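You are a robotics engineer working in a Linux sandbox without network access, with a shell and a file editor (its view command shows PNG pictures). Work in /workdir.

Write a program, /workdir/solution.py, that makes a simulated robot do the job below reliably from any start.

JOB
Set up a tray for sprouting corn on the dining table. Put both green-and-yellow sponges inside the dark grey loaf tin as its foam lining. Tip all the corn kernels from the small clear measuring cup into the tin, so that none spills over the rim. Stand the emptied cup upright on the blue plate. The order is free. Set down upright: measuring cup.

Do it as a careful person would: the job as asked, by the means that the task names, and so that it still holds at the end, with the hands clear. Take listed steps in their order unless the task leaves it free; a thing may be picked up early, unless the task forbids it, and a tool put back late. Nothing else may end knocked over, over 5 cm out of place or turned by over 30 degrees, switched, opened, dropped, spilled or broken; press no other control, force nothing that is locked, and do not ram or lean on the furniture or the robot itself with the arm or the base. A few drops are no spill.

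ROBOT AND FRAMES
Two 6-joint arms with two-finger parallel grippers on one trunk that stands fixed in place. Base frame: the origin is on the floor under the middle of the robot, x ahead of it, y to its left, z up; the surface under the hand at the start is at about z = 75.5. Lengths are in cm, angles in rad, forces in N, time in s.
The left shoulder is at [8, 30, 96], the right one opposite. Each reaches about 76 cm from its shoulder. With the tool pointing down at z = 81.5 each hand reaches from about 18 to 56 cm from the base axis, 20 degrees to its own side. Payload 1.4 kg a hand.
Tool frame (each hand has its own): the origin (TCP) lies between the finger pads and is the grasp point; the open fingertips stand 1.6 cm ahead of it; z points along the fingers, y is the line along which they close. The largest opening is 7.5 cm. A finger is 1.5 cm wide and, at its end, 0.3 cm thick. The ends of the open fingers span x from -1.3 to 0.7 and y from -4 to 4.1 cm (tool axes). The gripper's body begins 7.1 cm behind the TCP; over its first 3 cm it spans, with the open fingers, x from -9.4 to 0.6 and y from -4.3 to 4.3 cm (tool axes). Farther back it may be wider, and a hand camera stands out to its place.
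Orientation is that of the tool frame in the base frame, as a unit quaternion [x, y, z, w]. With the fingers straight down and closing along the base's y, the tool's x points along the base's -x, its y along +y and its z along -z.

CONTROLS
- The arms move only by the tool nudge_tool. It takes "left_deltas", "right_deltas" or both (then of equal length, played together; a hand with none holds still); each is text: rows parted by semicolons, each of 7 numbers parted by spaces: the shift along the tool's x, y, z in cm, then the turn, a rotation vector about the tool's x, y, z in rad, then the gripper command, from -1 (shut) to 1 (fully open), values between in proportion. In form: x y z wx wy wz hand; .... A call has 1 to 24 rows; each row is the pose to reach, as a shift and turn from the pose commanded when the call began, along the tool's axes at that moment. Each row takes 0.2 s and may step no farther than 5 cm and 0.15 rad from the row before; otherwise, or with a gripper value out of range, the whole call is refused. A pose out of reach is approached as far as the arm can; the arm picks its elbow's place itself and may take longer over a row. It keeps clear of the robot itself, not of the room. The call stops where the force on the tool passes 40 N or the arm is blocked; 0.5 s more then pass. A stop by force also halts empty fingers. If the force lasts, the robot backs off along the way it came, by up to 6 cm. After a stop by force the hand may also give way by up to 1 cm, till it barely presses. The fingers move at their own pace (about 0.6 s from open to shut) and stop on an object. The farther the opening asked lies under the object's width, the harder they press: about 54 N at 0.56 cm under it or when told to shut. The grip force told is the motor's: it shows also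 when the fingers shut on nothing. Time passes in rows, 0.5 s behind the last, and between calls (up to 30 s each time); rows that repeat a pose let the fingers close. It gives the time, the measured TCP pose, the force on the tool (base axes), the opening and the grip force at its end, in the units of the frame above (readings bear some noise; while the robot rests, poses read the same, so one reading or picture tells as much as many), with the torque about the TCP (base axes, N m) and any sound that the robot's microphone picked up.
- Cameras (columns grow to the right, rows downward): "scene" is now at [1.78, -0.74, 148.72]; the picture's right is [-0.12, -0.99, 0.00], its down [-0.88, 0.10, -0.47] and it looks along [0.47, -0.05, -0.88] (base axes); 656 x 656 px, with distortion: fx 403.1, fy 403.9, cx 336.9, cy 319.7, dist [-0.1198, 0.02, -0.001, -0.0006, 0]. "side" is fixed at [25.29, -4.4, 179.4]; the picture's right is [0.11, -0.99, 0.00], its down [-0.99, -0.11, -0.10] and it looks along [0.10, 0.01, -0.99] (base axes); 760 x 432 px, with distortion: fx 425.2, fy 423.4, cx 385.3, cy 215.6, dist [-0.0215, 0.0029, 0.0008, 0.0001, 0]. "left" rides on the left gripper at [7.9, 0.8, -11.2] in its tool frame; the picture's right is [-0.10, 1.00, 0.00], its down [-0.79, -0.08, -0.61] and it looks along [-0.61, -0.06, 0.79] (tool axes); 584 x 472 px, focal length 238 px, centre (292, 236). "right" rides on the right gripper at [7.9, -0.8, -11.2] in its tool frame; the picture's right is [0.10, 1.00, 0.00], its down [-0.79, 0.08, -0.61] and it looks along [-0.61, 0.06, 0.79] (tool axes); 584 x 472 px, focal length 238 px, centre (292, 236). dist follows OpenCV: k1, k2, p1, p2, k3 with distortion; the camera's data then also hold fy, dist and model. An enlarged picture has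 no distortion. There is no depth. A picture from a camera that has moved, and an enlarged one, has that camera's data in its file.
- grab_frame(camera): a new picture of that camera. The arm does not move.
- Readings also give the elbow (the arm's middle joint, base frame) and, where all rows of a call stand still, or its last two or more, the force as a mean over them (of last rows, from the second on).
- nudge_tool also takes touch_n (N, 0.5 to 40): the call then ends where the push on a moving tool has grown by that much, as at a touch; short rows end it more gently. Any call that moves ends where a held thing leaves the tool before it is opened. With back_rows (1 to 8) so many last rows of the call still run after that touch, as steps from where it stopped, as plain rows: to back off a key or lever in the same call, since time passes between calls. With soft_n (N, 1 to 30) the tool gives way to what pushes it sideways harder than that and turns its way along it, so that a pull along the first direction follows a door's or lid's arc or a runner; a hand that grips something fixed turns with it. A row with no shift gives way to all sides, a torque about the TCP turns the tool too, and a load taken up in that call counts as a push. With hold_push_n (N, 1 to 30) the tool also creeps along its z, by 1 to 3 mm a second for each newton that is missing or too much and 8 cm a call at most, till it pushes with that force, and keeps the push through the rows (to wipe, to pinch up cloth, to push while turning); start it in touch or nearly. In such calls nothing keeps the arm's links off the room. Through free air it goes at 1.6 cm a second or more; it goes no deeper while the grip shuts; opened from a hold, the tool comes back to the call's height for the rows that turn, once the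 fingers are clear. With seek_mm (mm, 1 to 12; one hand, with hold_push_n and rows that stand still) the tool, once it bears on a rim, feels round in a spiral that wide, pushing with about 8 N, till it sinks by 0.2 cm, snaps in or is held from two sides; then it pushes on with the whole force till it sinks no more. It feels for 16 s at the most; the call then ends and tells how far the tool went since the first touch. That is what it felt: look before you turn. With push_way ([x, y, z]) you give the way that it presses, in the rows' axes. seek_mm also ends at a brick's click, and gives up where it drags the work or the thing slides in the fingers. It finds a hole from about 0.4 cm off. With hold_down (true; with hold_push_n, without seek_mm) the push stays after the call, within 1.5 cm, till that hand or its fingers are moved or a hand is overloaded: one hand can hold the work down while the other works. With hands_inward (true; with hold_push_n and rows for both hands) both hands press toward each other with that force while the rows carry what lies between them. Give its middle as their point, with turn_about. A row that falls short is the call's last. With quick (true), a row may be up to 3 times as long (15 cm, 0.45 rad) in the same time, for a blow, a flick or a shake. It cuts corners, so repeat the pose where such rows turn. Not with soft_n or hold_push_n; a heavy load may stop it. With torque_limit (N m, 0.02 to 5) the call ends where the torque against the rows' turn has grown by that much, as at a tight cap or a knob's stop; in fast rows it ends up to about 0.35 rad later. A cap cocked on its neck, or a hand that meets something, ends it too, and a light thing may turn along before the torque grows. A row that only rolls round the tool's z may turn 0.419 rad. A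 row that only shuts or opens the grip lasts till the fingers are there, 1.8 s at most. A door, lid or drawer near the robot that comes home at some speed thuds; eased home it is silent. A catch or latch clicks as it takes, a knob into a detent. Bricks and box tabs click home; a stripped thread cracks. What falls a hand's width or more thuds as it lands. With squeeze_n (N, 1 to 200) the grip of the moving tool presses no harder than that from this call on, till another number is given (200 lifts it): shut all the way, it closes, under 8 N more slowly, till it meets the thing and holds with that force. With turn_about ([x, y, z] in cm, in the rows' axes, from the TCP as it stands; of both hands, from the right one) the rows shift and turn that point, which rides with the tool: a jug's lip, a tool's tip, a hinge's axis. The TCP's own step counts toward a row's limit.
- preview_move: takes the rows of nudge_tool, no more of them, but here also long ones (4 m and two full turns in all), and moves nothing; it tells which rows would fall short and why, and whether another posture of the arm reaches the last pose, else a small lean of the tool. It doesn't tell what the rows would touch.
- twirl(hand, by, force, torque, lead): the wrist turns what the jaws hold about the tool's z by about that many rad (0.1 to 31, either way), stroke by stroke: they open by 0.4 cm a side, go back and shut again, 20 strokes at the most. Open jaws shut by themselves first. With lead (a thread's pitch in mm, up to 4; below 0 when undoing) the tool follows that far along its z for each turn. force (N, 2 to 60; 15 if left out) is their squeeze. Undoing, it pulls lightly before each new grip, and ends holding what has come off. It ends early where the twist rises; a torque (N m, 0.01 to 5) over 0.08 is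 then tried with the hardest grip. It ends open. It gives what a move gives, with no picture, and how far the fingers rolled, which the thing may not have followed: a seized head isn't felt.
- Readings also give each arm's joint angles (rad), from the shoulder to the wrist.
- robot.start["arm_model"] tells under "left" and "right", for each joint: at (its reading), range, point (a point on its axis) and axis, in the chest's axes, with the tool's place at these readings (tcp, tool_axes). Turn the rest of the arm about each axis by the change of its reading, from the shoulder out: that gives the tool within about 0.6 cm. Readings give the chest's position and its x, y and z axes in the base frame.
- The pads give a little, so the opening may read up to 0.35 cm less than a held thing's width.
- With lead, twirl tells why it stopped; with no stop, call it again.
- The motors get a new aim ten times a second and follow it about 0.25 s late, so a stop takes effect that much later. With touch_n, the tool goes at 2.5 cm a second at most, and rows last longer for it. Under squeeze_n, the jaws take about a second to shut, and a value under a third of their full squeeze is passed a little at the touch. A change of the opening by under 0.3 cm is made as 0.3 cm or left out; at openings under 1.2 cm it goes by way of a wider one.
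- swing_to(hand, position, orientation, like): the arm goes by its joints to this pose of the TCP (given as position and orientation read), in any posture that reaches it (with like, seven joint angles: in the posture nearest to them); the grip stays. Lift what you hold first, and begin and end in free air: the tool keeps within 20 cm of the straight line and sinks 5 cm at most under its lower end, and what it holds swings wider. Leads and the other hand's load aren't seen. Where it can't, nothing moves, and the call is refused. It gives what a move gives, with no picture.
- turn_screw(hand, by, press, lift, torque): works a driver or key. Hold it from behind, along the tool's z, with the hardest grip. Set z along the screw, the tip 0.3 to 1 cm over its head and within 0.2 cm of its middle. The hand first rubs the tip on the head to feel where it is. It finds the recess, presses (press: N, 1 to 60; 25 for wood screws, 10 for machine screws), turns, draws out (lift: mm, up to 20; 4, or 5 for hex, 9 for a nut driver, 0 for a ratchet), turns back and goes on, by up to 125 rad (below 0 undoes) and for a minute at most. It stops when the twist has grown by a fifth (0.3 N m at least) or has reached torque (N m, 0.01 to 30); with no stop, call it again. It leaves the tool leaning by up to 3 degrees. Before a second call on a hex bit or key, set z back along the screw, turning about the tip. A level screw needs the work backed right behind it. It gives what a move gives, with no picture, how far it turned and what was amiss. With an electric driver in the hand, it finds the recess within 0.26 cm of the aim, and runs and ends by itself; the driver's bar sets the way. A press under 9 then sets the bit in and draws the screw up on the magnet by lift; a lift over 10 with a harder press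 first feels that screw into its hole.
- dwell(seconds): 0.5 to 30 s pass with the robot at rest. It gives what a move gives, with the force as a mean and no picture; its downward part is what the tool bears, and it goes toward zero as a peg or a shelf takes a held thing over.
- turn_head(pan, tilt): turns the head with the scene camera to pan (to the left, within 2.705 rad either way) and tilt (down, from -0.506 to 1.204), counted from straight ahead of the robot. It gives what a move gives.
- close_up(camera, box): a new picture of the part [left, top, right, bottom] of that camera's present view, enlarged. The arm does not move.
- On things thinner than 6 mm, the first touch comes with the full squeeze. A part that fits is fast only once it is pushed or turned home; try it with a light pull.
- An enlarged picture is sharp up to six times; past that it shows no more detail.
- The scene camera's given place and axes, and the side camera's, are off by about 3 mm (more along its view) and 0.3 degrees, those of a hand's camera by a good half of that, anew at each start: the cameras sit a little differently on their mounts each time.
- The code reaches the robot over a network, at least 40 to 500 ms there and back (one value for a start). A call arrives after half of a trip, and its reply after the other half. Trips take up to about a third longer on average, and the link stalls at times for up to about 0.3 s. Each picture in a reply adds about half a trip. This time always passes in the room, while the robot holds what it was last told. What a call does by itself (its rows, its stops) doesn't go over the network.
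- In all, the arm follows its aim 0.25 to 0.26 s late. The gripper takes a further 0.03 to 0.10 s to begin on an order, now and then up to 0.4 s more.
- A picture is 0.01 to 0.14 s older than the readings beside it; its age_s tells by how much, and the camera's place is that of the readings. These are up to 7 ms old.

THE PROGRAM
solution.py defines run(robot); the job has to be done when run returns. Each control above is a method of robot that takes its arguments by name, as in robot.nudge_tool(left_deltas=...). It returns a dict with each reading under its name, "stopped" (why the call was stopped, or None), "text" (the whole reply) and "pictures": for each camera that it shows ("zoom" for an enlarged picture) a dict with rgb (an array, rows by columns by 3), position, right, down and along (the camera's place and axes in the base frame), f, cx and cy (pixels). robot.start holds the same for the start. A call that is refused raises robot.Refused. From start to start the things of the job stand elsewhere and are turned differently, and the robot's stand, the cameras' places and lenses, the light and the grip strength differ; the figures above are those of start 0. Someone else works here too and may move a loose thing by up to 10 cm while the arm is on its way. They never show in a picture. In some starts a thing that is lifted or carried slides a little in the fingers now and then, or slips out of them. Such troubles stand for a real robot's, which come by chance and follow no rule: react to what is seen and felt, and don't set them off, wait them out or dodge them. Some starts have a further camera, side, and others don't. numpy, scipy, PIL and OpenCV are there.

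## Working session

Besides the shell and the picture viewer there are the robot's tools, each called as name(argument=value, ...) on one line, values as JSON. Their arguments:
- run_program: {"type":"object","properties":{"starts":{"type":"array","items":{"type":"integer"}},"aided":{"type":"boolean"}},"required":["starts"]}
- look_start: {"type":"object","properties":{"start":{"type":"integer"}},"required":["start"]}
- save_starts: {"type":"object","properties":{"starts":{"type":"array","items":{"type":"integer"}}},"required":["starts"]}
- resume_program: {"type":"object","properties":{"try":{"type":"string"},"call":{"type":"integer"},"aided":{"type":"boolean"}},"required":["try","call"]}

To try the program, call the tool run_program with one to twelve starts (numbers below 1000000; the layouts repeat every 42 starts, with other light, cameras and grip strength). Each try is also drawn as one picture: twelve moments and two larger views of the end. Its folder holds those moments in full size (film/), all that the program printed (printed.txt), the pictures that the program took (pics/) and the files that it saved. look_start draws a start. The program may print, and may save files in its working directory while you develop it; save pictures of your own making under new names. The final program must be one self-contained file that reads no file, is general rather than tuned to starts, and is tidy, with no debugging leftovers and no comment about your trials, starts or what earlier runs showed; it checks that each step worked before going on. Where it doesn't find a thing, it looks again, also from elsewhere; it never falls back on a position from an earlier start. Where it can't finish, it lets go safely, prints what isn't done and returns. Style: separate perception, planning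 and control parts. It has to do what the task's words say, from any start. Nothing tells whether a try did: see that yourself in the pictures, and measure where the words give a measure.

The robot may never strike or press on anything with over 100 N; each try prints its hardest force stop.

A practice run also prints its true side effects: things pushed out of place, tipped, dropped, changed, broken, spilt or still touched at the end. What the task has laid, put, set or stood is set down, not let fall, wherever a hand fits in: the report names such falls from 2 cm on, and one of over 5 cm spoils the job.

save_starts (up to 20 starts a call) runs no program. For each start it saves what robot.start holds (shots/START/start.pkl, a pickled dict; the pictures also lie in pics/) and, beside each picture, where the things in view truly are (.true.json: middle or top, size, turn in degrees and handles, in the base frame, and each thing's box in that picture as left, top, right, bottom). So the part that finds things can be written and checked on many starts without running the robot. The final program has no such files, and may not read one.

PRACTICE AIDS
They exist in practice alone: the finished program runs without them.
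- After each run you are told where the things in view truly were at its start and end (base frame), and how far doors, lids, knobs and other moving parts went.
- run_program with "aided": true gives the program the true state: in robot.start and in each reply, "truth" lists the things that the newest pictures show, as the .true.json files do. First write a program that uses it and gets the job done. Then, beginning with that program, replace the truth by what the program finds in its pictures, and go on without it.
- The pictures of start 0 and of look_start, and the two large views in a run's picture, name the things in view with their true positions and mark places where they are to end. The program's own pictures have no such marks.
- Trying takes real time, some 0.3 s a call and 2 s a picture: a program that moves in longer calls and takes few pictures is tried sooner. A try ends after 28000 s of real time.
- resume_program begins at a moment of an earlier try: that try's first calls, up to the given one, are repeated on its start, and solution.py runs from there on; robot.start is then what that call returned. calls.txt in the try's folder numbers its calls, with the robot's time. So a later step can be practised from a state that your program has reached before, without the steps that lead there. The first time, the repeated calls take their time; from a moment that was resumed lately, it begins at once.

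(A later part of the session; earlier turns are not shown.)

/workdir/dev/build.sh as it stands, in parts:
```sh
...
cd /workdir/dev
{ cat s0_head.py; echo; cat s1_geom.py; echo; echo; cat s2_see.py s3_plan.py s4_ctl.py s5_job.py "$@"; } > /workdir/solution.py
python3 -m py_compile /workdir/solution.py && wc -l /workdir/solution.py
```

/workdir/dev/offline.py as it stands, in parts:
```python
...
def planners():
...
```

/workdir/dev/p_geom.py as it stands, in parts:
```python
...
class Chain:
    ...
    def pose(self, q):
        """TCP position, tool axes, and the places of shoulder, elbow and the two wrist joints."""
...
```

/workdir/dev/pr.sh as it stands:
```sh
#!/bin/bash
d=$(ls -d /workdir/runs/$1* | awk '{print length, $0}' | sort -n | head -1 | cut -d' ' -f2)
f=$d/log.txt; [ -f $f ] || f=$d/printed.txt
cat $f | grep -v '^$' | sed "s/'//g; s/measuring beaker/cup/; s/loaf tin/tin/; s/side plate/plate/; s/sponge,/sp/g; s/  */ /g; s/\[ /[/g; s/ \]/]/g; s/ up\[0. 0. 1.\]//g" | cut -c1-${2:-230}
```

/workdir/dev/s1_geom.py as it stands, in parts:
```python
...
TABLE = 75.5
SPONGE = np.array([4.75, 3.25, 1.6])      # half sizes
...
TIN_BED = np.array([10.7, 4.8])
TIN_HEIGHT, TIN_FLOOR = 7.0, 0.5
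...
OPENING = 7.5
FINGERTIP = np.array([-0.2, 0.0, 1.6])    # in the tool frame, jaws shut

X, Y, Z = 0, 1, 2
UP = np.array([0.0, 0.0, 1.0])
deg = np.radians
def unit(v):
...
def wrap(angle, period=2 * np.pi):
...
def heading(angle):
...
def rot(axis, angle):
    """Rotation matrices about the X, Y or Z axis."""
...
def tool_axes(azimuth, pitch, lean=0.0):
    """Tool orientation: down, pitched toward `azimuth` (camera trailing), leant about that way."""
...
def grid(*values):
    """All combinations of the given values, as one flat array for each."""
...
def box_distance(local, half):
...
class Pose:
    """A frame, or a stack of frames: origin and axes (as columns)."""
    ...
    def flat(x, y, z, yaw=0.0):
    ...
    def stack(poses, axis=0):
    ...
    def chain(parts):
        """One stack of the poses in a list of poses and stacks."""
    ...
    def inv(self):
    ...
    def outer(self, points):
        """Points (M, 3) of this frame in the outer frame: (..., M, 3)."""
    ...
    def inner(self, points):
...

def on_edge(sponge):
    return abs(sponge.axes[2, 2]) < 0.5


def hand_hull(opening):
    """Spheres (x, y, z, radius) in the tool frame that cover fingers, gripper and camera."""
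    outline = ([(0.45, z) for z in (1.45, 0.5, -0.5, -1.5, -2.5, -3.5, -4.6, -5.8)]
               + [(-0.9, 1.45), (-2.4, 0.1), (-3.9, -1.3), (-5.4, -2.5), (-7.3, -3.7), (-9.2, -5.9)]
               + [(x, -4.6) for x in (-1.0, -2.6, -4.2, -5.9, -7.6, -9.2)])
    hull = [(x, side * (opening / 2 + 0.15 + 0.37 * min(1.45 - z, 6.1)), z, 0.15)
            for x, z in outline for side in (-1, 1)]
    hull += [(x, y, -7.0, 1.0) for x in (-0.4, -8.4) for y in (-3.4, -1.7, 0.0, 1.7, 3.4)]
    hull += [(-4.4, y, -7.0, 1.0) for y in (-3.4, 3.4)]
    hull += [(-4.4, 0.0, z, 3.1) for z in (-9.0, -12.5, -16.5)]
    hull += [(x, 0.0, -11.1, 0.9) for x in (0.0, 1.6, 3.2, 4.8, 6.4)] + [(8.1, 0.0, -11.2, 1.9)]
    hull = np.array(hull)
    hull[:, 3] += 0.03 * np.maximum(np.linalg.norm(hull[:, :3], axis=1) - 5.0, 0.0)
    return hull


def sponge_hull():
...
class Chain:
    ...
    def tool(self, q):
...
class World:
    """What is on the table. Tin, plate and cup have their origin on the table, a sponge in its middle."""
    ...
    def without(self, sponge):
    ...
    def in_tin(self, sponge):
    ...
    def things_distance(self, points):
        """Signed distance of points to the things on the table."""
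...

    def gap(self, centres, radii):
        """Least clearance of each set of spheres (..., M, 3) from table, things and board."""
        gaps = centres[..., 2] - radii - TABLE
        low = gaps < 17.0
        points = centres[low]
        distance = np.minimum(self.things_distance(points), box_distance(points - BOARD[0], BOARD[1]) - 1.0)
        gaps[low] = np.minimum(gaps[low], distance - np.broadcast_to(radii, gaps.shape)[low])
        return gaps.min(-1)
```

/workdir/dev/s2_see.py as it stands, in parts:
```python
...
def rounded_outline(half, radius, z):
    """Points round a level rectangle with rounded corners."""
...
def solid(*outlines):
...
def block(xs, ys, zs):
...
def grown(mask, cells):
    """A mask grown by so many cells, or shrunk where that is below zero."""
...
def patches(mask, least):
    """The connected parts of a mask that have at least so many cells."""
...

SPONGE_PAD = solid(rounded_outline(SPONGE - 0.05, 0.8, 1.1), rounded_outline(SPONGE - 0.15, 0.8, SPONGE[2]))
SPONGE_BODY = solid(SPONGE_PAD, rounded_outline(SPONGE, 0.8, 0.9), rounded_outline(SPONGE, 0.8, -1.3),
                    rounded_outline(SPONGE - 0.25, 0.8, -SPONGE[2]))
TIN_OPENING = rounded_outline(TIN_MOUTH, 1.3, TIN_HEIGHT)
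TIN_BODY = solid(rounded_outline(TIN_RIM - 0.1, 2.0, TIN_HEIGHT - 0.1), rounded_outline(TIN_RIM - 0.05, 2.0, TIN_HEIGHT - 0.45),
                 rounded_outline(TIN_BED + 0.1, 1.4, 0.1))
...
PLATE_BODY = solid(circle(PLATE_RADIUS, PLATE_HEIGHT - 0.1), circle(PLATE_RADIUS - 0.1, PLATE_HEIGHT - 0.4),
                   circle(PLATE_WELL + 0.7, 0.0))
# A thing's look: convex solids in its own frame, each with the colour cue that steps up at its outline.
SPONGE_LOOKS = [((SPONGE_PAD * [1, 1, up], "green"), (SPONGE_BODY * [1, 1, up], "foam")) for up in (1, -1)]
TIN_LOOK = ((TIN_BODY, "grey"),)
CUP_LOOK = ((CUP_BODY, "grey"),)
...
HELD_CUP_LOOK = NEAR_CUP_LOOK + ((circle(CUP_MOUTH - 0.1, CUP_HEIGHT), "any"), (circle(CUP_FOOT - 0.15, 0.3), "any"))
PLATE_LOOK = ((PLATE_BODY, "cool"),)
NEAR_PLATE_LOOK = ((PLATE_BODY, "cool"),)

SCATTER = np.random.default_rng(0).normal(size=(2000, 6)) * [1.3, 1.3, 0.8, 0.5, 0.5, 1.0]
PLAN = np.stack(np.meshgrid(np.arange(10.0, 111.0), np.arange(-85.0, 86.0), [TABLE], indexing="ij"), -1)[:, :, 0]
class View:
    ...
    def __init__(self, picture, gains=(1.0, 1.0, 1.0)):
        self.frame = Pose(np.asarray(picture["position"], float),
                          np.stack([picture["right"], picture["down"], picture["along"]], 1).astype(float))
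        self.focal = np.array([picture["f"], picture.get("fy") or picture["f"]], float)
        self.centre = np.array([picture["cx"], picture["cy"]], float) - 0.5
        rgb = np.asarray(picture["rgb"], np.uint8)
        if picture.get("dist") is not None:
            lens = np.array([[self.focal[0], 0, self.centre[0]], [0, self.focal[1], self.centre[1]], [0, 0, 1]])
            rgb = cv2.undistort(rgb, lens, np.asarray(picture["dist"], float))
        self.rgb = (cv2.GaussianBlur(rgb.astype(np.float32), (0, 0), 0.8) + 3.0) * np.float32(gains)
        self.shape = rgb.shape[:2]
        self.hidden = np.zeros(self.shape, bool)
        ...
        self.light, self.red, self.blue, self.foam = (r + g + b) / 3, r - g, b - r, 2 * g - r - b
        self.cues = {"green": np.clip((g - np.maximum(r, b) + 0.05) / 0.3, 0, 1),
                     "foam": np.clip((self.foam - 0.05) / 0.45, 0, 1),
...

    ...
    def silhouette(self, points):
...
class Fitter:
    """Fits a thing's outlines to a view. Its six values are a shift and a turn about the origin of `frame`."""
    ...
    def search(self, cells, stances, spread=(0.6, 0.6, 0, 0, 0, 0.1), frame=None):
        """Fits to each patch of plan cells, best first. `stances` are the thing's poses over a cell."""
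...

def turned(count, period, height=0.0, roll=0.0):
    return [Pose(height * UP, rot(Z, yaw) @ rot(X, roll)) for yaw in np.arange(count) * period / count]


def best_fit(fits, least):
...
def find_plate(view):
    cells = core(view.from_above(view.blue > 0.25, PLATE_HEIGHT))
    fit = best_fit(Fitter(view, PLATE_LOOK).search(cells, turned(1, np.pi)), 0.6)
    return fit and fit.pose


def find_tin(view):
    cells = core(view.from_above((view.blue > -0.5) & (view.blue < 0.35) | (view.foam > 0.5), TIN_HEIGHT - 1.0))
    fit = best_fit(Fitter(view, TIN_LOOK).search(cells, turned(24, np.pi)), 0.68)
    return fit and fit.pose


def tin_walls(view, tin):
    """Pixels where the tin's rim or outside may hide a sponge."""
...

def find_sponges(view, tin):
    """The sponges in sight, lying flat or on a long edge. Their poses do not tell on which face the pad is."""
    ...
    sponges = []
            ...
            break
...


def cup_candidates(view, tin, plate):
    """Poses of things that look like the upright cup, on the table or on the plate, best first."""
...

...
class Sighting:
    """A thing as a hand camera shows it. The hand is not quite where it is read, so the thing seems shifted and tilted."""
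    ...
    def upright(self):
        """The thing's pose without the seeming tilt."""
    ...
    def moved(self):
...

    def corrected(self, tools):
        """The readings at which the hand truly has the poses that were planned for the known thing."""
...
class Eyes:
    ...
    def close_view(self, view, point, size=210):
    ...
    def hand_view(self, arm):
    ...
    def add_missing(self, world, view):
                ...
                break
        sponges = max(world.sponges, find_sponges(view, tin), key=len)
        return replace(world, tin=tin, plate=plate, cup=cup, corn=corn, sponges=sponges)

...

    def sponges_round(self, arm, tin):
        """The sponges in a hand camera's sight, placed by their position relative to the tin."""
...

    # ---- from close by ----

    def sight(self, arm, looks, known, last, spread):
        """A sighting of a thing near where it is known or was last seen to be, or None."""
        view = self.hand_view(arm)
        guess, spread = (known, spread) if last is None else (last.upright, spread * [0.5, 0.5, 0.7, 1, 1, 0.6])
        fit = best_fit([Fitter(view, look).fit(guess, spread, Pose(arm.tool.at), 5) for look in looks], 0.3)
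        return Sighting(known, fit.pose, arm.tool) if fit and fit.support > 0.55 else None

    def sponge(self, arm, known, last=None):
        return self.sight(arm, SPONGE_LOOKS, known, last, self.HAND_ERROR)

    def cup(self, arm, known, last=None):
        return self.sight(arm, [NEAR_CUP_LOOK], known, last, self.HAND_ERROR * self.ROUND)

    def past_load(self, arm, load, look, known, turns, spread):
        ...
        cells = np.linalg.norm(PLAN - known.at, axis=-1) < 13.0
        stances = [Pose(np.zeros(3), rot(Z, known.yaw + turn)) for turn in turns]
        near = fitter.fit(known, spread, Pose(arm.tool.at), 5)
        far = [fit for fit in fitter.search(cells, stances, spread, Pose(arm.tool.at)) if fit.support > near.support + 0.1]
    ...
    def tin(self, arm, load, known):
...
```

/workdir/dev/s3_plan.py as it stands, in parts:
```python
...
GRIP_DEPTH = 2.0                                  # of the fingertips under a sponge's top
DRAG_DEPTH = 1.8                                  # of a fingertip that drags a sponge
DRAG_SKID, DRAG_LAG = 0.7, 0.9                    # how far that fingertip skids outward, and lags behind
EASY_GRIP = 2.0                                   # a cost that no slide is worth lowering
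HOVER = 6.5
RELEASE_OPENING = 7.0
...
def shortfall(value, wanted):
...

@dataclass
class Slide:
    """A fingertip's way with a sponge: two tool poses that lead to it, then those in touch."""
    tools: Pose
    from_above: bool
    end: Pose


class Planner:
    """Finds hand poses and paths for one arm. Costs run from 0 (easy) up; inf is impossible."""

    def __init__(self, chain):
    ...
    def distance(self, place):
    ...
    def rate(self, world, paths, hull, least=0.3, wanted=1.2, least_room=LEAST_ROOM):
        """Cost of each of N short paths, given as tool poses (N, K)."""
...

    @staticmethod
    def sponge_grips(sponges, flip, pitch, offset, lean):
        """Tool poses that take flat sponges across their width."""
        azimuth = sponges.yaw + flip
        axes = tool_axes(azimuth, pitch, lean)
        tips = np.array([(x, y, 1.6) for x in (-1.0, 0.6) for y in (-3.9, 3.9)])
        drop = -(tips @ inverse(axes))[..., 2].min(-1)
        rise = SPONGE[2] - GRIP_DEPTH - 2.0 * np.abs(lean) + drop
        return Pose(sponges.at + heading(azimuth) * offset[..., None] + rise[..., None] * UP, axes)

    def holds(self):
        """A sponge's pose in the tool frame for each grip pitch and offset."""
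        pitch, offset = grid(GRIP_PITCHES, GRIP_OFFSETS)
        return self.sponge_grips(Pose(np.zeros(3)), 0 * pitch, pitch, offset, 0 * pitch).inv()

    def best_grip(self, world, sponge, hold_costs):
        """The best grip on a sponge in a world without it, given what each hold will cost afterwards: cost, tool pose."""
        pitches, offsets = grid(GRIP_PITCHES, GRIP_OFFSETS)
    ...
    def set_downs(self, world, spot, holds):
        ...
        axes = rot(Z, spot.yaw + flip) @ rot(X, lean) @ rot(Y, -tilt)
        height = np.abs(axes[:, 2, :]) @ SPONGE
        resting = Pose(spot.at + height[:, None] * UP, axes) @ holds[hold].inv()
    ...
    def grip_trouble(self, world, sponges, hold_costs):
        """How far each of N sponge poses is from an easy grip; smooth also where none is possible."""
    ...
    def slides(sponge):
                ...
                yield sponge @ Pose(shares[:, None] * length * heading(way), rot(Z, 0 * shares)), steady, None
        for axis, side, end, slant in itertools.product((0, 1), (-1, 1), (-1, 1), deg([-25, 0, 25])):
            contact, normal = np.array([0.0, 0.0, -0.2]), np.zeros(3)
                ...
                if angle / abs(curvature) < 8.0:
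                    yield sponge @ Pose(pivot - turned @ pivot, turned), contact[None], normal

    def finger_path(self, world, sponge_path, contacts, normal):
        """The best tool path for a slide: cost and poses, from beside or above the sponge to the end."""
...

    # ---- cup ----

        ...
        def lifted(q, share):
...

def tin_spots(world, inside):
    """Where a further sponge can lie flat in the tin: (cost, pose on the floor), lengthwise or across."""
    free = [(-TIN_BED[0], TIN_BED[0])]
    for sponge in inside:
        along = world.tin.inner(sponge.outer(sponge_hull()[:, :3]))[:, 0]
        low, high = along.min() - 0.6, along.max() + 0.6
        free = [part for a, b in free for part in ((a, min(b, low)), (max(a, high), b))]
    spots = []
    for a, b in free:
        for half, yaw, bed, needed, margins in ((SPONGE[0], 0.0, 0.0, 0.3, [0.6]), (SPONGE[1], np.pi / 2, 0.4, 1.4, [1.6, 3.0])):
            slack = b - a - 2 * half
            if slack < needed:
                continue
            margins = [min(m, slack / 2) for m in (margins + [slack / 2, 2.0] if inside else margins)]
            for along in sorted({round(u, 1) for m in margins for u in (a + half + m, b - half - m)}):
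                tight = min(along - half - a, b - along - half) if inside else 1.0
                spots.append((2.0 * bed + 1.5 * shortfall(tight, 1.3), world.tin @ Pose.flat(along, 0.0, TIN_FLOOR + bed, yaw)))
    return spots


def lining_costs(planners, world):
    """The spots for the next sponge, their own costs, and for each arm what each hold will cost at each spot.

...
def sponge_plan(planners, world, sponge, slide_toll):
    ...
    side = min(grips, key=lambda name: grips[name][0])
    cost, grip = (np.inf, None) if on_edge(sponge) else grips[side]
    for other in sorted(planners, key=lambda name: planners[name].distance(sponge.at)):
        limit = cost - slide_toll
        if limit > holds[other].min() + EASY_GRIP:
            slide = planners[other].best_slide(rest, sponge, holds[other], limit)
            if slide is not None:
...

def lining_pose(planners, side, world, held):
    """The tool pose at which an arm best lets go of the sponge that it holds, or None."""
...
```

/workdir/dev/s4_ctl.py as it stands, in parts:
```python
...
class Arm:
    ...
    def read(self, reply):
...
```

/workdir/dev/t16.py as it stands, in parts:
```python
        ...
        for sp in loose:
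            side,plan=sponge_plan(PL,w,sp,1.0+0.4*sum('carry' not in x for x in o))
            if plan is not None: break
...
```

```bash
cd /workdir/dev; for r in 018_start6 018_start26; do echo "-- $r"; ./pr.sh $r 220 | grep "^RES\|Error" | grep -v "RES out" | sed 's/RES //'; done;  ./pr.sh 018_start6 220 | grep "RES out" | head -6
```

```text
-- 018_start6
in rel -78 m1.7 press1.8 p55 r85 skid [-0.7 -0.2 -0.2] vis [-0. -0.1 0.] lag1.8 tipmove [4.4 -0. -0.1] spmove [4.1 -0.1 0.] top[78.8] turn -3
in rel -58 m1.2 press1.8 p62 r85 skid [-0.6 0. -0.2] vis [0.1 -0. -0.1] lag2.5 tipmove [4.1 -0. 0.] spmove [3.6 0.1 0.] top[79.1] turn 1
in rel -58 m1.7 press1.8 p68 r85 skid [-0.5 0. 0.] vis [-0.3 0. 0.1] lag1.5 tipmove [4.4 0.1 0.] spmove [4.1 -0.3 0.] top[78.9] turn 0
in rel -55 m0.7 press1.1 p62 r85 skid [-0.5 0. 0.2] vis [-0.2 -0. 0.3] lag1.2 tipmove [4.7 0. -0.2] spmove [4.4 0.1 0.] top[79.0] turn 1
in rel -58 m0.7 press1.8 p68 r85 skid [-0.7 0. 0.] vis [-0.2 -0. 0.1] lag2.0 tipmove [4.6 -0. 0.1] spmove [4.1 0. 0.] top[79.4] turn 0
in rel -61 m0.7 press1.8 p62 r85 skid [-0.2 0.2 0.] vis [-0.2 0.1 0.2] lag1.0 tipmove [4.6 -0. -0.1] spmove [4.6 0.2 0.] top[78.9] turn 1
in rel -56 m1.2 press1.8 p55 r85 skid [-0.6 0. -0.4] vis [-0.1 0. -0.2] lag2.1 tipmove [4.1 0.1 0.] spmove [3.7 0.1 0.] top[79.0] turn 0
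in rel -56 m0.7 press1.8 p62 r85 skid [-0.9 0.1 -0.1] vis [-0.1 0. -0.] lag2.2 tipmove [4.6 -0.4 -0.1] spmove [0.2 -1. 0.] top[82.7] turn 14
in rel -61 m0.7 press1.8 p62 r85 skid [-0.7 0.1 -0.1] vis [-0.2 0.1 -0.] lag1.7 tipmove [4.5 -0.2 0.] spmove [3.6 -0.4 0.] top[79.5] turn 3
in rel -66 m0.7 press1.8 p55 r85 skid [-0.7 0.1 -0.3] vis [0. 0.1 -0.2] lag2.3 tipmove [4.3 0.1 -0.] spmove [3.4 0.3 0.] top[79.2] turn 1
in rel -75 m1.7 press1.8 p62 r85 skid [-0.4 0.1 0.1] vis [0.1 -0. 0.3] lag1.6 tipmove [4.6 0. -0.3] spmove [4.2 0.1 0.] top[78.8] turn -2
in rel -72 m1.2 press1.1 p55 r85 skid [-0.2 -0.1 -0.2] vis [0.1 -0.1 -0.1] lag1.7 tipmove [4.1 -0. -0.] spmove [4. -0. 0.] top[78.9] turn -0
in rel -73 m1.2 press1.8 p68 r85 skid [-0.6 0.1 0.2] vis [-0.4 0.2 0.3] lag1.3 tipmove [4.6 -0.1 -0.1] spmove [4.4 -0.2 0.] top[78.9] turn 0
in rel -71 m0.7 press1.8 p68 r85 skid [-0.5 0.1 0.2] vis [-0.4 0.1 0.3] lag1.0 tipmove [4.7 -0. -0.1] spmove [4.6 0. 0.] top[78.9] turn 1
in rel -72 m1.2 press1.1 p68 r85 skid [-0.4 0.1 0.3] vis [-0.4 0.2 0.4] lag1.0 tipmove [4.7 0.1 -0.2] spmove [4.6 0.1 0.] top[78.8] turn 0
in rel -72 m0.7 press1.1 p68 r85 skid [-0.2 0. 0.1] vis [0. 0.1 0.2] lag1.2 tipmove [4.4 -0.1 -0.] spmove [4.3 -0.1 0.] top[79.1] turn 1
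in rel -68 m1.2 press1.8 p55 r85 skid [-0.6 0. -0.3] vis [0.3 0. 0.] lag2.5 tipmove [4.2 -0.2 -0.1] spmove [3.9 -0.5 0.] top[79.0] turn 1
in rel -67 m0.7 press1.1 p68 r85 skid [-0.4 0.1 0.1] vis [-0.2 0.2 0.2] lag0.8 tipmove [4.6 -0.1 -0.1] spmove [4.5 -0.1 0.] top[78.9] turn 0
in rel -70 m1.2 press1.8 p55 r85 skid [-0.8 0.2 -0.3] vis [0.1 0.1 -0.1] lag2.3 tipmove [4.2 -0.1 -0.] spmove [3.7 -0.1 0.] top[78.9] turn -2
in rel -71 m1.7 press1.1 p62 r45 skid [-0.5 0. 0.2] vis [0.1 0.1 0.5] lag2.6 tipmove [4.2 -0.3 -0.1] spmove [4.1 -0.4 0.] top[78.9] turn 2
-- 018_start26
in rel 8 m1.2 press1.8 p62 r45 skid [-0.4 -0.6 0.2] vis [0.1 -0.4 0.3] lag2.5 tipmove [3.5 0.4 0.2] spmove [2.3 -0. 0.] top[81.0] turn 6
in rel 13 m1.7 press1.8 p62 r85 skid [-0.8 -0.3 -0.2] vis [-0.3 -0. -0.1] lag2.1 tipmove [4.1 0.1 -0.1] spmove [3.6 -0.1 0.] top[78.9] turn -0
in rel 46 m1.2 press1.1 p62 r85 skid [-0.5 0.1 -0.] vis [-0.1 0.3 -0.1] lag1.4 tipmove [4.4 -0. -0.] spmove [4. -0.2 0.] top[78.9] turn -0
in rel 50 m1.2 press1.1 p62 r45 skid [-0.6 0.1 0.7] vis [-0.4 0.1 0.9] lag2.0 tipmove [4.6 -0.1 -0.3] spmove [4.5 -0.3 0.] top[78.9] turn 1
in rel 56 m1.7 press1.1 p68 r85 skid [-0.5 0.1 -0.1] vis [-0.2 0.1 0.1] lag1.6 tipmove [4.5 -0.2 0.1] spmove [4.3 -0.4 0.] top[78.8] turn 1
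in rel 58 m0.7 press1.1 p55 r85 skid [-0.4 0.3 -0.] vis [-0.2 0.5 0.1] lag1.6 tipmove [4.3 -0.2 -0.3] spmove [4.2 -0.7 0.] top[78.9] turn -1
in rel 63 m0.7 press1.8 p62 r85 skid [-0.7 0.4 -0.2] vis [-0.4 0.3 -0.1] lag2.2 tipmove [4.4 0. -0.] spmove [4.5 -0.3 0.] top[78.9] turn 2
in rel 58 m1.7 press1.1 p55 r85 skid [-0.6 0.1 -0.] vis [-0.3 0.2 -0.] lag1.3 tipmove [4.3 -0.1 -0.2] spmove [3.8 -0.3 0.] top[78.8] turn -1
in rel 61 m1.2 press1.1 p68 r85 skid [-0.2 0. 0.1] vis [-0.2 0. 0.2] lag0.4 tipmove [4.6 -0.2 -0.1] spmove [4.3 -0.5 0.] top[78.8] turn 1
in rel 68 m1.7 press1.8 p68 r85 skid [-0.7 0.2 -0.1] vis [-0.2 0.3 0.1] lag2.1 tipmove [4.4 -0.4 0.] spmove [4.2 -0.8 0.] top[78.9] turn 2
in rel 71 m0.7 press1.8 p62 r85 skid [-0.5 0.4 -0.3] vis [-0.3 0.5 -0.1] lag2.0 tipmove [4.2 -0.4 -0.] spmove [4.1 -0.9 0.] top[78.9] turn 1
in rel 74 m1.2 press1.1 p55 r85 skid [-0.3 0.3 -0.1] vis [-0.1 0.4 -0.] lag1.4 tipmove [4. -0.1 -0.1] spmove [3.7 -0.2 0.] top[78.8] turn -5
in rel 76 m1.7 press1.8 p62 r45 skid [-0.9 -0. 0.3] vis [-0.4 0. 0.2] lag2.5 tipmove [4.3 -0.3 -0.1] spmove [3.9 -0.7 0.] top[78.9] turn 2
in rel 75 m1.7 press1.8 p62 r45 skid [-0.9 0.1 0.2] vis [-0.5 -0.1 0.1] lag2.9 tipmove [4.2 -0.1 -0.] spmove [3.8 -0.3 0.] top[78.9] turn -1
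in rel 73 m1.7 press1.1 p55 r85 skid [-0.6 0.2 -0.3] vis [-0.3 0.4 -0.1] lag1.2 tipmove [4.4 -0.2 0.] spmove [3.8 -0.5 0.] top[78.8] turn -2
in rel 76 m1.2 press1.1 p55 r85 skid [-0.4 0.2 -0.1] vis [-0.2 0.3 0.] lag1.3 tipmove [4.3 -0. -0.2] spmove [4.1 -0.3 0.] top[78.8] turn -4
in rel 80 m1.2 press1.8 p55 r85 skid [-0.8 0.1 -0.4] vis [-0.4 0.2 -0.2] lag2.3 tipmove [4.5 -0.1 -0.] spmove [4.3 -0.3 0.] top[78.8] turn 1
in rel 81 m0.7 press1.1 p68 r85 skid [-0.4 0.2 0.] vis [-0.2 0.3 0.] lag1.6 tipmove [4.4 -0. 0.] spmove [4. -0. 0.] top[79.0] turn 4
in rel 79 m0.7 press1.1 p68 r85 skid [-0.3 0.2 -0.] vis [-0.2 0.3 -0.] lag1.4 tipmove [4.3 -0.1 0.] spmove [4. -0.3 0.] top[79.0] turn 2
RES out rel -57 m2.0 press1.5 p50 r60 skid [0.6 0.2 -0.4] vis [0.4 0.2 -0.3] lag1.7 tipmove [5.1 -0.2 0.2] spmove [5.3 -0.2 0.] top[78.8] turn -5
RES out rel -58 m2.0 press1.5 p50 r60 skid [0.3 0.1 -0.4] vis [0.1 0.1 -0.2] lag1.9 tipmove [5.1 -0. 0.] spmove [5. 0. 0.] top[78.8] turn -0
RES out rel -57 m2.0 press1.5 p50 r60 skid [0.4 0.1 -0.4] vis [0.1 0.4 -0.2] lag1.8 tipmove [5. -0.1 0.1] spmove [5.1 -0.2 0.] top[78.8] turn -1
RES out rel -56 m2.0 press1.5 p50 r60 skid [0.6 0.1 -0.4] vis [-0.1 0.3 -0.2] lag1.6 tipmove [5. -0.2 0.1] spmove [5.8 -0.2 0.] top[78.7] turn 2
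RES out rel -57 m2.0 press1.5 p50 r60 skid [0.7 0.2 -0.4] vis [0.3 0.3 -0.3] lag2.0 tipmove [5. -0.1 0.1] spmove [5.4 -0. 0.] top[78.8] turn -4
RES out rel -79 m2.0 press1.5 p50 r60 skid [0.3 0.2 -0.5] vis [0.1 0.4 -0.4] lag1.6 tipmove [5.1 0.1 0.2] spmove [5.4 0.5 0.] top[78.7] turn -1
```

```bash
cd /workdir/dev; cp -r /workdir/dev /workdir/dev_bak1; python3 - <<'E'
import re
def sub(f,a,b,n=1):
    s=open(f).read(); assert s.count(a)>=1,(f,a); assert n!=1 or s.count(a)==1,(f,a,s.count(a)); open(f,'w').write(s.replace(a,b))
def between(f,a,b,new):
    s=open(f).read(); i=s.index(a); j=s.index(b,i); open(f,'w').write(s[:i]+new+s[j:])
open('ed.py','w').write('''def sub(f,a,b,n=1):
    s=open(f).read(); assert s.count(a)>=1,(f,a); assert n!=1 or s.count(a)==1,(f,a,s.count(a)); open(f,'w').write(s.replace(a,b))
def between(f,a,b,new):
    s=open(f).read(); i=s.index(a); j=s.index(b,i); open(f,'w').write(s[:i]+new+s[j:])
''')
# geometry
between('s1_geom.py','def on_edge(','def hand_hull','''def lies_flat(sponge):
    return abs(sponge.axes[2, 2]) > 0.9


def half_height(axes):
    """How high a sponge's middle is above its lowest corner."""
    return np.abs(axes[..., 2, :]) @ SPONGE


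''')
# perception
f='s2_see.py'
between(f,'SPONGE_PAD = solid','TIN_OPENING','''SPONGE_PAD = solid(rounded_outline(SPONGE - 0.05, 0.8, 1.1), rounded_outline(SPONGE - 0.15, 0.8, SPONGE[2]))
SPONGE_FOAM = solid(rounded_outline(SPONGE - 0.05, 0.8, 1.1), rounded_outline(SPONGE, 0.8, 0.9),
                    rounded_outline(SPONGE, 0.8, -1.3), rounded_outline(SPONGE - 0.25, 0.8, -SPONGE[2]))
SPONGE_BODY = solid(SPONGE_PAD, SPONGE_FOAM)
''')
sub(f,'''SPONGE_LOOKS = [((SPONGE_PAD * [1, 1, up], "green"), (SPONGE_BODY * [1, 1, up], "foam")) for up in (1, -1)]
''','''SPONGE_LOOKS = [((SPONGE_PAD, "green"), (SPONGE_BODY, "foam")),
                ((SPONGE_FOAM * [1, 1, -1], "yellow"), (SPONGE_BODY * [1, 1, -1], "foam"))]
''')
sub(f,'''NEAR_PLATE_LOOK = ((PLATE_BODY, "cool"),)
''','''
# How a sponge may rest, and how much better than the flat stance each has to fit.
SPONGE_TILTS = [(np.eye(3), 0.0), (rot(X, np.pi / 2), 0.04), (rot(Y, np.pi / 2), 0.04),
                (rot(Y, deg(25)), 0.1), (rot(Y, deg(50)), 0.1), (rot(X, deg(35)), 0.1)]
''')
sub(f,'NEAR_PLATE_LOOK','PLATE_LOOK')
between(f,'        self.cues = {"green"','                     "cool"','''        green, foam = np.clip((g - np.maximum(r, b) + 0.05) / 0.3, 0, 1), np.clip((self.foam - 0.05) / 0.45, 0, 1)
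        self.cues = {"green": green, "foam": foam, "yellow": np.minimum(foam, 1.0 - green),
''')
sub(f,'''def turned(count, period, height=0.0, roll=0.0):
    return [Pose(height * UP, rot(Z, yaw) @ rot(X, roll)) for yaw in np.arange(count) * period / count]
''','''def turned(yaws, height=0.0, tilt=np.eye(3)):
    return [Pose(height * UP, rot(Z, yaw) @ tilt) for yaw in yaws]
''')
sub(f,'turned(1, np.pi)','turned([0.0])',2)
sub(f,'turned(24, np.pi)','turned(np.arange(24) * np.pi / 24)')
sub(f,'''        stances = [Pose(np.zeros(3), rot(Z, known.yaw + turn)) for turn in turns]
''','''        stances = turned(known.yaw + np.asarray(turns))
''')
between(f,'def find_sponges(','def cup_candidates','''def foam_cells(view, height, hidden=False):
    return grown(view.from_above((view.foam > 0.5) & (view.red < 0.4) & ~np.asarray(hidden), height), 2)


def find_sponge(view, tin, region, hidden):
    """The pose of the sponge that shows best over a region of the plan, or None. Its z axis faces the camera."""
    fitters, found = [Fitter(view, look, hidden) for look in SPONGE_LOOKS], [(0.4, None)]
    for tilt, toll in SPONGE_TILTS:
        height = half_height(tilt)
        cells = foam_cells(view, height, hidden) & region
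        if found[-1][0] > 0.85 - toll or not cells.any():
            break
        stances = turned(np.arange(24 if toll else 12) * np.pi / 12, height, tilt)
        stances = [s for s in stances if s.moved(PLAN[cells].mean(0)).inner(view.frame.at)[2] > -5.0]
        for fitter in fitters:
            for fit in fitter.search(cells, stances):
                inside = tin is not None and World(tin).in_tin(fit.pose)
                if inside or np.abs(tilt[2]).max() < 1.0 - 1e-6:
                    floor = TIN_FLOOR if inside else 0.0
                    fit = fitter.fit(view.lifted(fit.pose, floor), [0.5, 0.5, 0.3, 0.12, 0.12, 0.1])
                found.append((fit.quality - toll, fit.pose))
        found.sort(key=lambda item: item[0])
    return found[-1][1]


def find_sponges(view, tin, region, known=()):
    """The known sponges and those that show over a region of the plan, two at most."""
    hidden = np.zeros(view.shape, bool) if tin is None else tin_walls(view, tin)
    while len(known) < 2:
        for sponge in known:
            hidden |= grown(view.silhouette(sponge.outer(SPONGE_BODY)), 1)
        sponge = find_sponge(view, tin, region, hidden)
        if sponge is None or any(np.linalg.norm(sponge.at - other.at) < 3.0 for other in known):
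            break
        known += (sponge,)
    return known


''')
sub(f,'''        sponges = max(world.sponges, find_sponges(view, tin), key=len)
''','''        sponges = world.sponges
        for cells in sorted(patches(foam_cells(view, SPONGE[2]), 25), key=np.sum, reverse=True)[:3]:
            if len(sponges) < 2:
                sponges = find_sponges(self.close_view(view, PLAN[cells].mean(0) + 2.0 * UP, 150), tin, grown(cells, 2), sponges)
''')
between(f,'    def sponges_round(','    # ---- from close by','''    def sponges_round(self, arm, world):
        """The known sponges and those in a hand camera's sight, placed by their position relative to the tin."""
        view = self.hand_view(arm)
        fit = Fitter(view, TIN_LOOK).fit(world.tin, self.HAND_ERROR, Pose(arm.tool.at))
        if fit.support < 0.5:
            return world.sponges
        view.frame = world.tin @ fit.pose.inv() @ view.frame
        return find_sponges(view, world.tin, world.top(PLAN) > 0, world.sponges)

''')
between(f,'    def sight(self','    def cup(self','''    def sight(self, arm, looks, known, last, spread):
        """A sighting of a thing near where it is known or was last seen to be, or None."""
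        view = self.hand_view(arm)
        guess, spread = (known, spread) if last is None else (last.seen_from(arm.tool), 0.45 * spread)
        fit = best_fit([Fitter(view, look).fit(guess, spread, Pose(arm.tool.at), 5) for look in looks], 0.3)
        return Sighting(known, fit.pose, arm.tool) if fit and fit.support > 0.55 else None

    def sponge(self, arm, known, last=None):
        facing = [1, 1, np.sign(known.inner(arm.tool.outer(HAND_CAMERA[None])[0])[2])]
        looks = [[(model * facing, cue) for model, cue in look] for look in SPONGE_LOOKS]
        return self.sight(arm, looks, known, last, self.HAND_ERROR)

''')
sub(f,'''    def corrected(self, tools):''','''    def seen_from(self, tool):
        """How the thing is to seem once the hand has gone on to another pose."""
        return Pose(tool.at + self.tilt @ (self.upright.at - tool.at), self.seen.axes)

    def corrected(self, tools):''')
sub('s1_geom.py','''FINGERTIP = np.array([-0.2, 0.0, 1.6])    # in the tool frame, jaws shut
''','''FINGERTIP = np.array([-0.2, 0.0, 1.6])    # in the tool frame, jaws shut
HAND_CAMERA = np.array([8.1, 0.0, -11.2])
''')
sub('s1_geom.py','[(8.1, 0.0, -11.2, 1.9)]','[(*HAND_CAMERA, 1.9)]')

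# planning
f='s3_plan.py'
sub(f,'''DRAG_DEPTH = 1.8                                  # of a fingertip that drags a sponge
DRAG_SKID, DRAG_LAG = 0.7, 0.9                    # how far that fingertip skids outward, and lags behind
''','''DRAG_DEPTH, DRAG_LAG = 1.3, 0.8                   # how deep a dragging fingertip is told to go, and how far it lags
TIPPING = np.array([3.8, 3.2])                    # a dragged sponge tips with less than this ahead of the fingertip
''')
sub(f,'height = np.abs(axes[:, 2, :]) @ SPONGE','height = half_height(axes)')
between(f,'    @staticmethod\n    def slides(','        for axis, side, end, slant','''    @staticmethod
    def slides(sponge):
        """Ways to move a flat sponge with one fingertip.

        Pressed on the top, it follows without turning, and stays flat while enough of it lies ahead of
        the finger. Pushed low on a side, it turns about a fixed centre.
        """
        shares = np.linspace(0, 1, 5)
        on_top = block(np.linspace(-3.2, 3.2, 9), np.linspace(-1.8, 1.8, 7), [SPONGE[2]])
        inside = (SPONGE[:2] - np.abs(on_top[:, :2])).min(1)
        for way in heading(np.arange(24) * np.pi / 12):
            ahead = (SPONGE[:2] - np.abs(on_top[:, :2] + TIPPING * way[:2])).min(1)
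            risks = 5.0 * shortfall(ahead, 1.9) + 2.0 * shortfall(inside, 2.4) + 0.4 * np.cross(on_top, way)[:, 2] ** 2
            usable = np.argsort(risks + 2.0 * np.abs(np.cross(on_top, way)[:, 2]))[:16]
            for length in (4.0, 7.0, 10.0):
                yield Way(sponge @ Pose(shares[:, None] * length * way, rot(Z, 0 * shares)), on_top[usable], risks[usable])
''')
sub(f,'''yield sponge @ Pose(pivot - turned @ pivot, turned), contact[None], normal''','''yield Way(sponge @ Pose(pivot - turned @ pivot, turned), contact[None], np.zeros(1), normal)''')
sub(f,'''@dataclass
class Slide:''','''@dataclass
class Way:
    """A sponge's poses under a fingertip, the places where that may touch it, and the risk of each."""
    sponges: Pose
    contacts: np.ndarray
    risks: np.ndarray
    normal: np.ndarray = None     # of the side that is pushed; none where the finger presses from above


@dataclass
class Slide:''')
between(f,'    def finger_path(','    # ---- cup ----','''    def finger_path(self, world, way, end):
        """The best slide for a way, from beside or above the sponge to the end, and its cost."""
        start, from_above = way.sponges[0], way.normal is None
        bearing = np.arctan2(*(start.at - self.chain.root)[1::-1])
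        k, swing, pitch, roll = grid(np.arange(len(way.contacts)), deg([-20, -5, 5, 20]), deg([20, 35, 50, 56, 62, 70]),
                                     deg([0, -60, 60, -85, 85, -105, 105]))
        axes = tool_axes(bearing + swing, pitch) @ rot(Z, roll)
        tips = np.swapaxes(way.sponges.outer(way.contacts), 0, 1)[k]
        tips[:, -1] += from_above * DRAG_LAG * unit(tips[:, -1] - tips[:, 0])
        first = tips[:, :1] + (1.5 * UP if from_above else -2.0 * start.axes @ way.normal)
        tips = np.concatenate([first + 4.5 * UP, first, tips], 1)
        paths = Pose(tips - (axes @ FINGERTIP)[:, None], np.repeat(axes[:, None], tips.shape[1], 1))
        hull = hand_hull(0.0)
        cost = self.rate(world, paths, hull, least=0.6, wanted=1.5, least_room=0.02) + 0.5 * pitch ** 2 + way.risks[k]
        good = np.flatnonzero(np.isfinite(cost))
        if len(good):
            states = way.sponges[[0, 0, 0, 1, 2, 3, 4]]
            gaps = box_distance((paths[good].outer(hull[:, :3]) - states.at[:, None]) @ states.axes, SPONGE) - hull[:, 3]
            clear = np.minimum(gaps[:, :2].min((1, 2)), gaps[:, 2:, hull[:, 2] < -1.0].min((1, 2)))
            cost[good] += np.where(clear > 0.3, 3.0 * shortfall(clear, 1.0), np.inf)
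        return cost.min(), Slide(paths[cost.argmin()], from_above, end)

    def slide_options(self, world, sponge, hold_costs):
        """The ways that keep a sponge clear of things and of the table's edge: effort, trouble left, way."""
        ways, efforts = [], []
        for way in self.slides(sponge):
            gaps, inward = world.sponge_gap(way.sponges), world.top(way.sponges.at)
            if gaps[1:].min() > min(0.8, gaps[0] - 0.1) and inward[1:].min() >= min(7.0, inward[0]):
                ways.append(way)
                efforts.append(0.4 + 0.03 * np.linalg.norm(way.sponges.at[-1] - sponge.at) + shortfall(gaps[-1], 2.5))
        ends = [way.sponges[-1] for way in ways]
        return zip(efforts, self.grip_trouble(world, Pose.stack(ends), hold_costs), ways) if ways else ()

    def best_slide(self, world, sponge, hold_costs, limit):
        """Best-first search for slides that lead to an easy grip; the world is without the sponge.

        Tells the first slide on the cheapest way to a grip, if all of that costs less than `limit`, else None.
        """
        def alike(a, b):
            return np.linalg.norm(a.at - b.at) < 2.5 and abs(wrap(a.yaw - b.yaw, np.pi)) < deg(15)

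        def branch(pose, spent, first):
            visited.append(pose)
            for effort, trouble, way in self.slide_options(world, pose, hold_costs):
                heapq.heappush(queue, (spent + effort + trouble, next(order), spent + effort, way, False, first))

        queue, visited, order, best = [], [], itertools.count(), None
        branch(sponge, 0.0, None)
        while queue and len(visited) < 14 and limit > hold_costs.min() + queue[0][0] + EASY_GRIP:
            estimate, _, spent, way, checked, first = heapq.heappop(queue)
            end = way.sponges[-1]
            if any(alike(end, pose) for pose in visited):
                continue
            if not checked:
                cost, slide = self.finger_path(world, way, end)
                if np.isfinite(cost):
                    heapq.heappush(queue, (estimate + 0.5 * cost, next(order), spent + 0.5 * cost, way, True, first or slide))
                continue
            cost = spent + self.best_grip(world, end, hold_costs)[0]
            if cost < limit:
                best, limit = first, cost
            branch(end, spent, first)
        return best

    def best_topple(self, world, sponge):
        """How to pull a standing or leaning sponge over by its top, toward the arm if there is room: cost, slide."""
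        top = np.abs(sponge.axes[2]).argmax()
        contact = np.eye(3)[top] * SPONGE * np.sign(sponge.axes[2])
        face = np.arctan2(*(sponge.axes[:, 2] * np.copysign(1.0, sponge.axes[2, 2]))[1::-1])
        on_end = abs(sponge.axes[2, 0]) > abs(sponge.axes[2, 1])
        floor = TABLE + TIN_FLOOR * world.in_tin(sponge)
        options = []
        for turn, toll in ((0.0, 0.0), (np.pi, 4.0 * abs(sponge.axes[2, 2])), (np.pi / 2, 2.0), (-np.pi / 2, 2.0)):
            stroke = (SPONGE[2] + SPONGE[0 if on_end else 1]) * heading(face + turn)
            end = Pose.flat(*(sponge.at + stroke)[:2], floor + SPONGE[2] + 0.3, face + (0.0 if on_end else np.pi / 2))
            way = Way(sponge.moved(np.linspace(0, 1, 5)[:, None] * stroke), contact[None], np.zeros(1))
            cost, slide = self.finger_path(world, way, end)
            cost += toll + 2.0 * max(-world.sponge_gap(end), 0.0) + 20.0 * shortfall(world.top(end.at), 7.0)
            options.append((cost + 0.3 * max(self.distance(end.at) - 62.0, 0.0), slide))
        return min(options, key=lambda option: option[0])

''')
sub(f,'''EASY_GRIP = 2.0                                   # a cost that no slide is worth lowering
''','''EASY_GRIP = 0.3                                   # what even an easy grip costs
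''')
sub(f,'''    cost, grip = (np.inf, None) if on_edge(sponge) else grips[side]
''','''    cost, grip = grips[side]
''')
sub(f,'''        if limit > holds[other].min() + EASY_GRIP:
''','''        if limit > holds[other].min() + EASY_GRIP + 1.0:
''')
sub(f,'''def lining_pose(''','''def topple_plan(planners, world, sponge):
    """The arm that is to pull a sponge over, and its slide or None."""
    options = {side: p.best_topple(world.without(sponge), sponge) for side, p in planners.items()}
    side = min(options, key=lambda name: options[name][0])
    return side, options[side][1] if np.isfinite(options[side][0]) else None


def lining_pose(''')
between(f,'def tin_spots(','def lining_costs','''def tin_spots(world, inside):
    """Where a further sponge can lie in the tin: (cost, pose on the floor), lengthwise or across."""
    free = [(-TIN_BED[0], TIN_BED[0])]
    for sponge in inside:
        along = world.tin.inner(sponge.outer(sponge_hull()[:, :3]))[:, 0]
        low, high = along.min() - 0.6, along.max() + 0.6
        free = [part for a, b in free for part in ((a, min(b, low)), (max(a, high), b))]
    spots = []
    for a, b in free:
        for half, yaw, bed, needed, margins in ((SPONGE[0], 0.0, 0.0, 0.3, [0.6]), (SPONGE[1], np.pi / 2, 0.4, 1.4, [1.6, 3.0])):
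            slack = b - a - 2 * half
            if slack < needed:
                continue
            margins = [min(m, slack / 2) for m in (margins + [slack / 2, 2.0] if inside else margins)]
            for along in sorted({round(u, 1) for m in margins for u in (a + half + m, b - half - m)}):
                tight = min(along - half - a, b - along - half) if inside else 1.0
                spots.append((2.0 * bed + 1.5 * shortfall(tight, 1.3), world.tin @ Pose.flat(along, 0.0, TIN_FLOOR + bed, yaw)))
    on_the_other = [(along, yaw) for along in (-5.0, 0.0, 5.0) for yaw in (0.0, np.pi / 2)]
    return spots or [(0.0, world.tin @ Pose.flat(along, 0.0, TIN_FLOOR + 2 * SPONGE[2], yaw)) for along, yaw in on_the_other]


''')
sub('s1_geom.py','''    def gap(self, centres, radii):''','''    def sponge_gap(self, sponges):
        """Clearance from the things of a further sponge at each of the given poses."""
        hull = sponge_hull()
        return (self.things_distance(sponges.outer(hull[:, :3])) - hull[:, 3]).min(-1)

    def gap(self, centres, radii):''')
sub('t16.py','1.0+0.4*sum','0.3+0.5*sum')
E
time python3 t16.py 0 1 3 5 6 8 10 12 15 17 18 21 23 24 25 26 27 28 33 34 36 38 40
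```

```text
0 r carry 1.9/1.8 tilt35 u4 yaw90 z2.5 (1.6s) | l push [-2. -3.] 50 (5.9s) | l drag [-5.  8.] 0 (4.7s) | l carry 3.2/0.9 tilt50 u-5 yaw90 z3.1 (1.1s)
1 r carry 1.9/1.8 tilt30 u4 yaw-90 z2.5 (1.6s) | l drag [-9.  3.] 0 (1.2s) | l carry 1.3/0.9 tilt45 u-5 yaw90 z2.5 (1.1s)
3 r carry 8.3/7.5 tilt45 u4 yaw90 z2.5 (1.1s) | l drag [-9.  4.] 0 (5.8s) | l carry 7.1/6.0 tilt50 u-4 yaw-90 z3.8 (0.8s)
5 r push [ 1. -3.] 35 (1.1s) | r carry 3.1/3.0 tilt35 u4 yaw-90 z2.5 (1.6s) | r drag [-6. -8.] 0 (9.6s) | r drag [-3. -3.] 0 (3.2s) | r carry 2.5/1.9 tilt35 u-5 yaw0 z3.4 (1.0s)
6 l carry 1.8/1.8 tilt30 u4 yaw90 z2.5 (1.1s) | l drag [-7.  7.] 0 (1.5s) | l push [1. 3.] -35 (0.8s) | l carry 1.1/0.8 tilt45 u-5 yaw90 z2.5 (1.1s)
8 r carry 1.9/1.8 tilt35 u4 yaw90 z2.5 (1.5s) | l drag [-5.  5.] 0 (3.1s) | l carry 1.1/0.9 tilt45 u-5 yaw90 z2.5 (1.0s)
10 l carry 1.9/1.8 tilt40 u4 yaw-90 z2.5 (1.6s) | l push [-1. -3.] 35 (1.2s) | l drag [-8.  6.] 0 (0.8s) | l carry 1.2/0.9 tilt45 u-5 yaw90 z2.5 (1.0s)
12 l carry 1.9/1.8 tilt40 u4 yaw-90 z2.5 (1.4s) | l push [ 0. -5.] 65 (1.5s) | l drag [-9.  5.] 0 (1.3s) | l carry 1.1/0.9 tilt45 u-5 yaw-90 z2.5 (1.0s)
15 l carry 1.8/1.8 tilt30 u4 yaw-90 z2.5 (1.5s) | l carry 1.4/0.9 tilt45 u-5 yaw90 z2.5 (1.1s)
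17 r carry 2.5/2.2 tilt40 u-4 yaw-90 z2.5 (1.3s) | l push [-2. -4.] 50 (1.2s) | l drag [-8.  5.] 0 (0.8s) | l carry 1.6/1.4 tilt45 u5 yaw-90 z2.5 (0.9s)
18 l carry 8.5/8.3 tilt50 u-4 yaw89 z4.2 (0.6s) | l push [-1. -5.] 65 (9.1s) | l drag [-8.  6.] 0 (9.1s) | l carry 4.2/2.0 tilt50 u4 yaw90 z3.2 (1.0s)
21 r carry 1.9/1.8 tilt35 u4 yaw90 z2.5 (1.4s) | l drag [-7.  7.] 0 (5.3s) | l carry 2.3/0.9 tilt45 u-4 yaw90 z3.1 (1.1s)
23 l carry 1.9/1.8 tilt40 u4 yaw-90 z2.5 (1.5s) | l drag [-10.   2.] 0 (1.3s) | l carry 1.1/0.9 tilt45 u-5 yaw-90 z2.5 (1.0s)
24 r carry 4.2/3.0 tilt25 u-4 yaw-90 z2.8 (1.7s) | r drag [-9. -4.] 0 (2.8s) | r drag [-1. -7.] 0 (2.6s) | r carry 4.4/0.8 tilt51 u6 yaw-90 z3.1 (3.5s)
25 r push [ 1. -3.] 35 (1.1s) | r carry 3.1/3.0 tilt40 u4 yaw-90 z2.5 (1.7s) | r push [0. 3.] -35 (1.4s) | r drag [-9. -4.] 0 (1.1s) | r carry 3.3/1.9 tilt40 u-5 yaw0 z3.3 (1.0s)
26 l carry 2.7/2.5 tilt40 u4 yaw90 z2.5 (0.8s) | l drag [-9.  4.] 0 (1.4s) | l carry 2.1/1.7 tilt50 u-4 yaw-90 z3.2 (0.7s)
27 l carry 1.9/1.8 tilt40 u-4 yaw-90 z2.5 (1.4s) | l drag [-10.   1.] 0 (1.5s) | l carry 1.1/0.9 tilt45 u5 yaw-90 z2.5 (1.1s)
28 l carry 1.9/1.8 tilt40 u4 yaw90 z2.5 (1.5s) | l drag [-5.  9.] 0 (1.4s) | l carry 1.2/0.9 tilt45 u-5 yaw-90 z2.5 (1.2s)
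33 l carry 1.9/1.8 tilt35 u4 yaw90 z2.5 (1.6s) | l drag [-6.  8.] 0 (6.9s) | l drag [-7.  1.] 0 (6.2s) | l carry 1.1/0.9 tilt40 u-5 yaw-90 z2.5 (1.1s)
34 r carry 3.1/3.0 tilt40 u4 yaw-90 z2.5 (1.7s) | r push [1. 4.] -50 (0.8s) | r drag [-9. -4.] 0 (0.6s) | r carry 2.8/1.9 tilt40 u-5 yaw0 z3.4 (0.9s)
36 r carry 3.0/3.0 tilt20 u4 yaw-90 z2.5 (1.7s) | r drag [ 0. -4.] 0 (2.3s) | r carry 2.8/1.9 tilt40 u-5 yaw0 z3.4 (0.9s)
38 l carry 1.9/1.8 tilt40 u4 yaw90 z2.5 (1.5s) | l drag [-7.  7.] 0 (1.0s) | l carry 1.1/0.9 tilt45 u-5 yaw90 z2.5 (1.0s)
40 r carry 2.8/2.7 tilt40 u4 yaw90 z2.5 (1.3s) | l drag [-8.  6.] 0 (2.7s) | l drag [-6.  4.] 0 (2.4s) | l carry 2.8/1.8 tilt50 u-4 yaw-90 z3.1 (1.0s)
real	2m47.387s
user	3m32.440s
sys	0m7.220s
```

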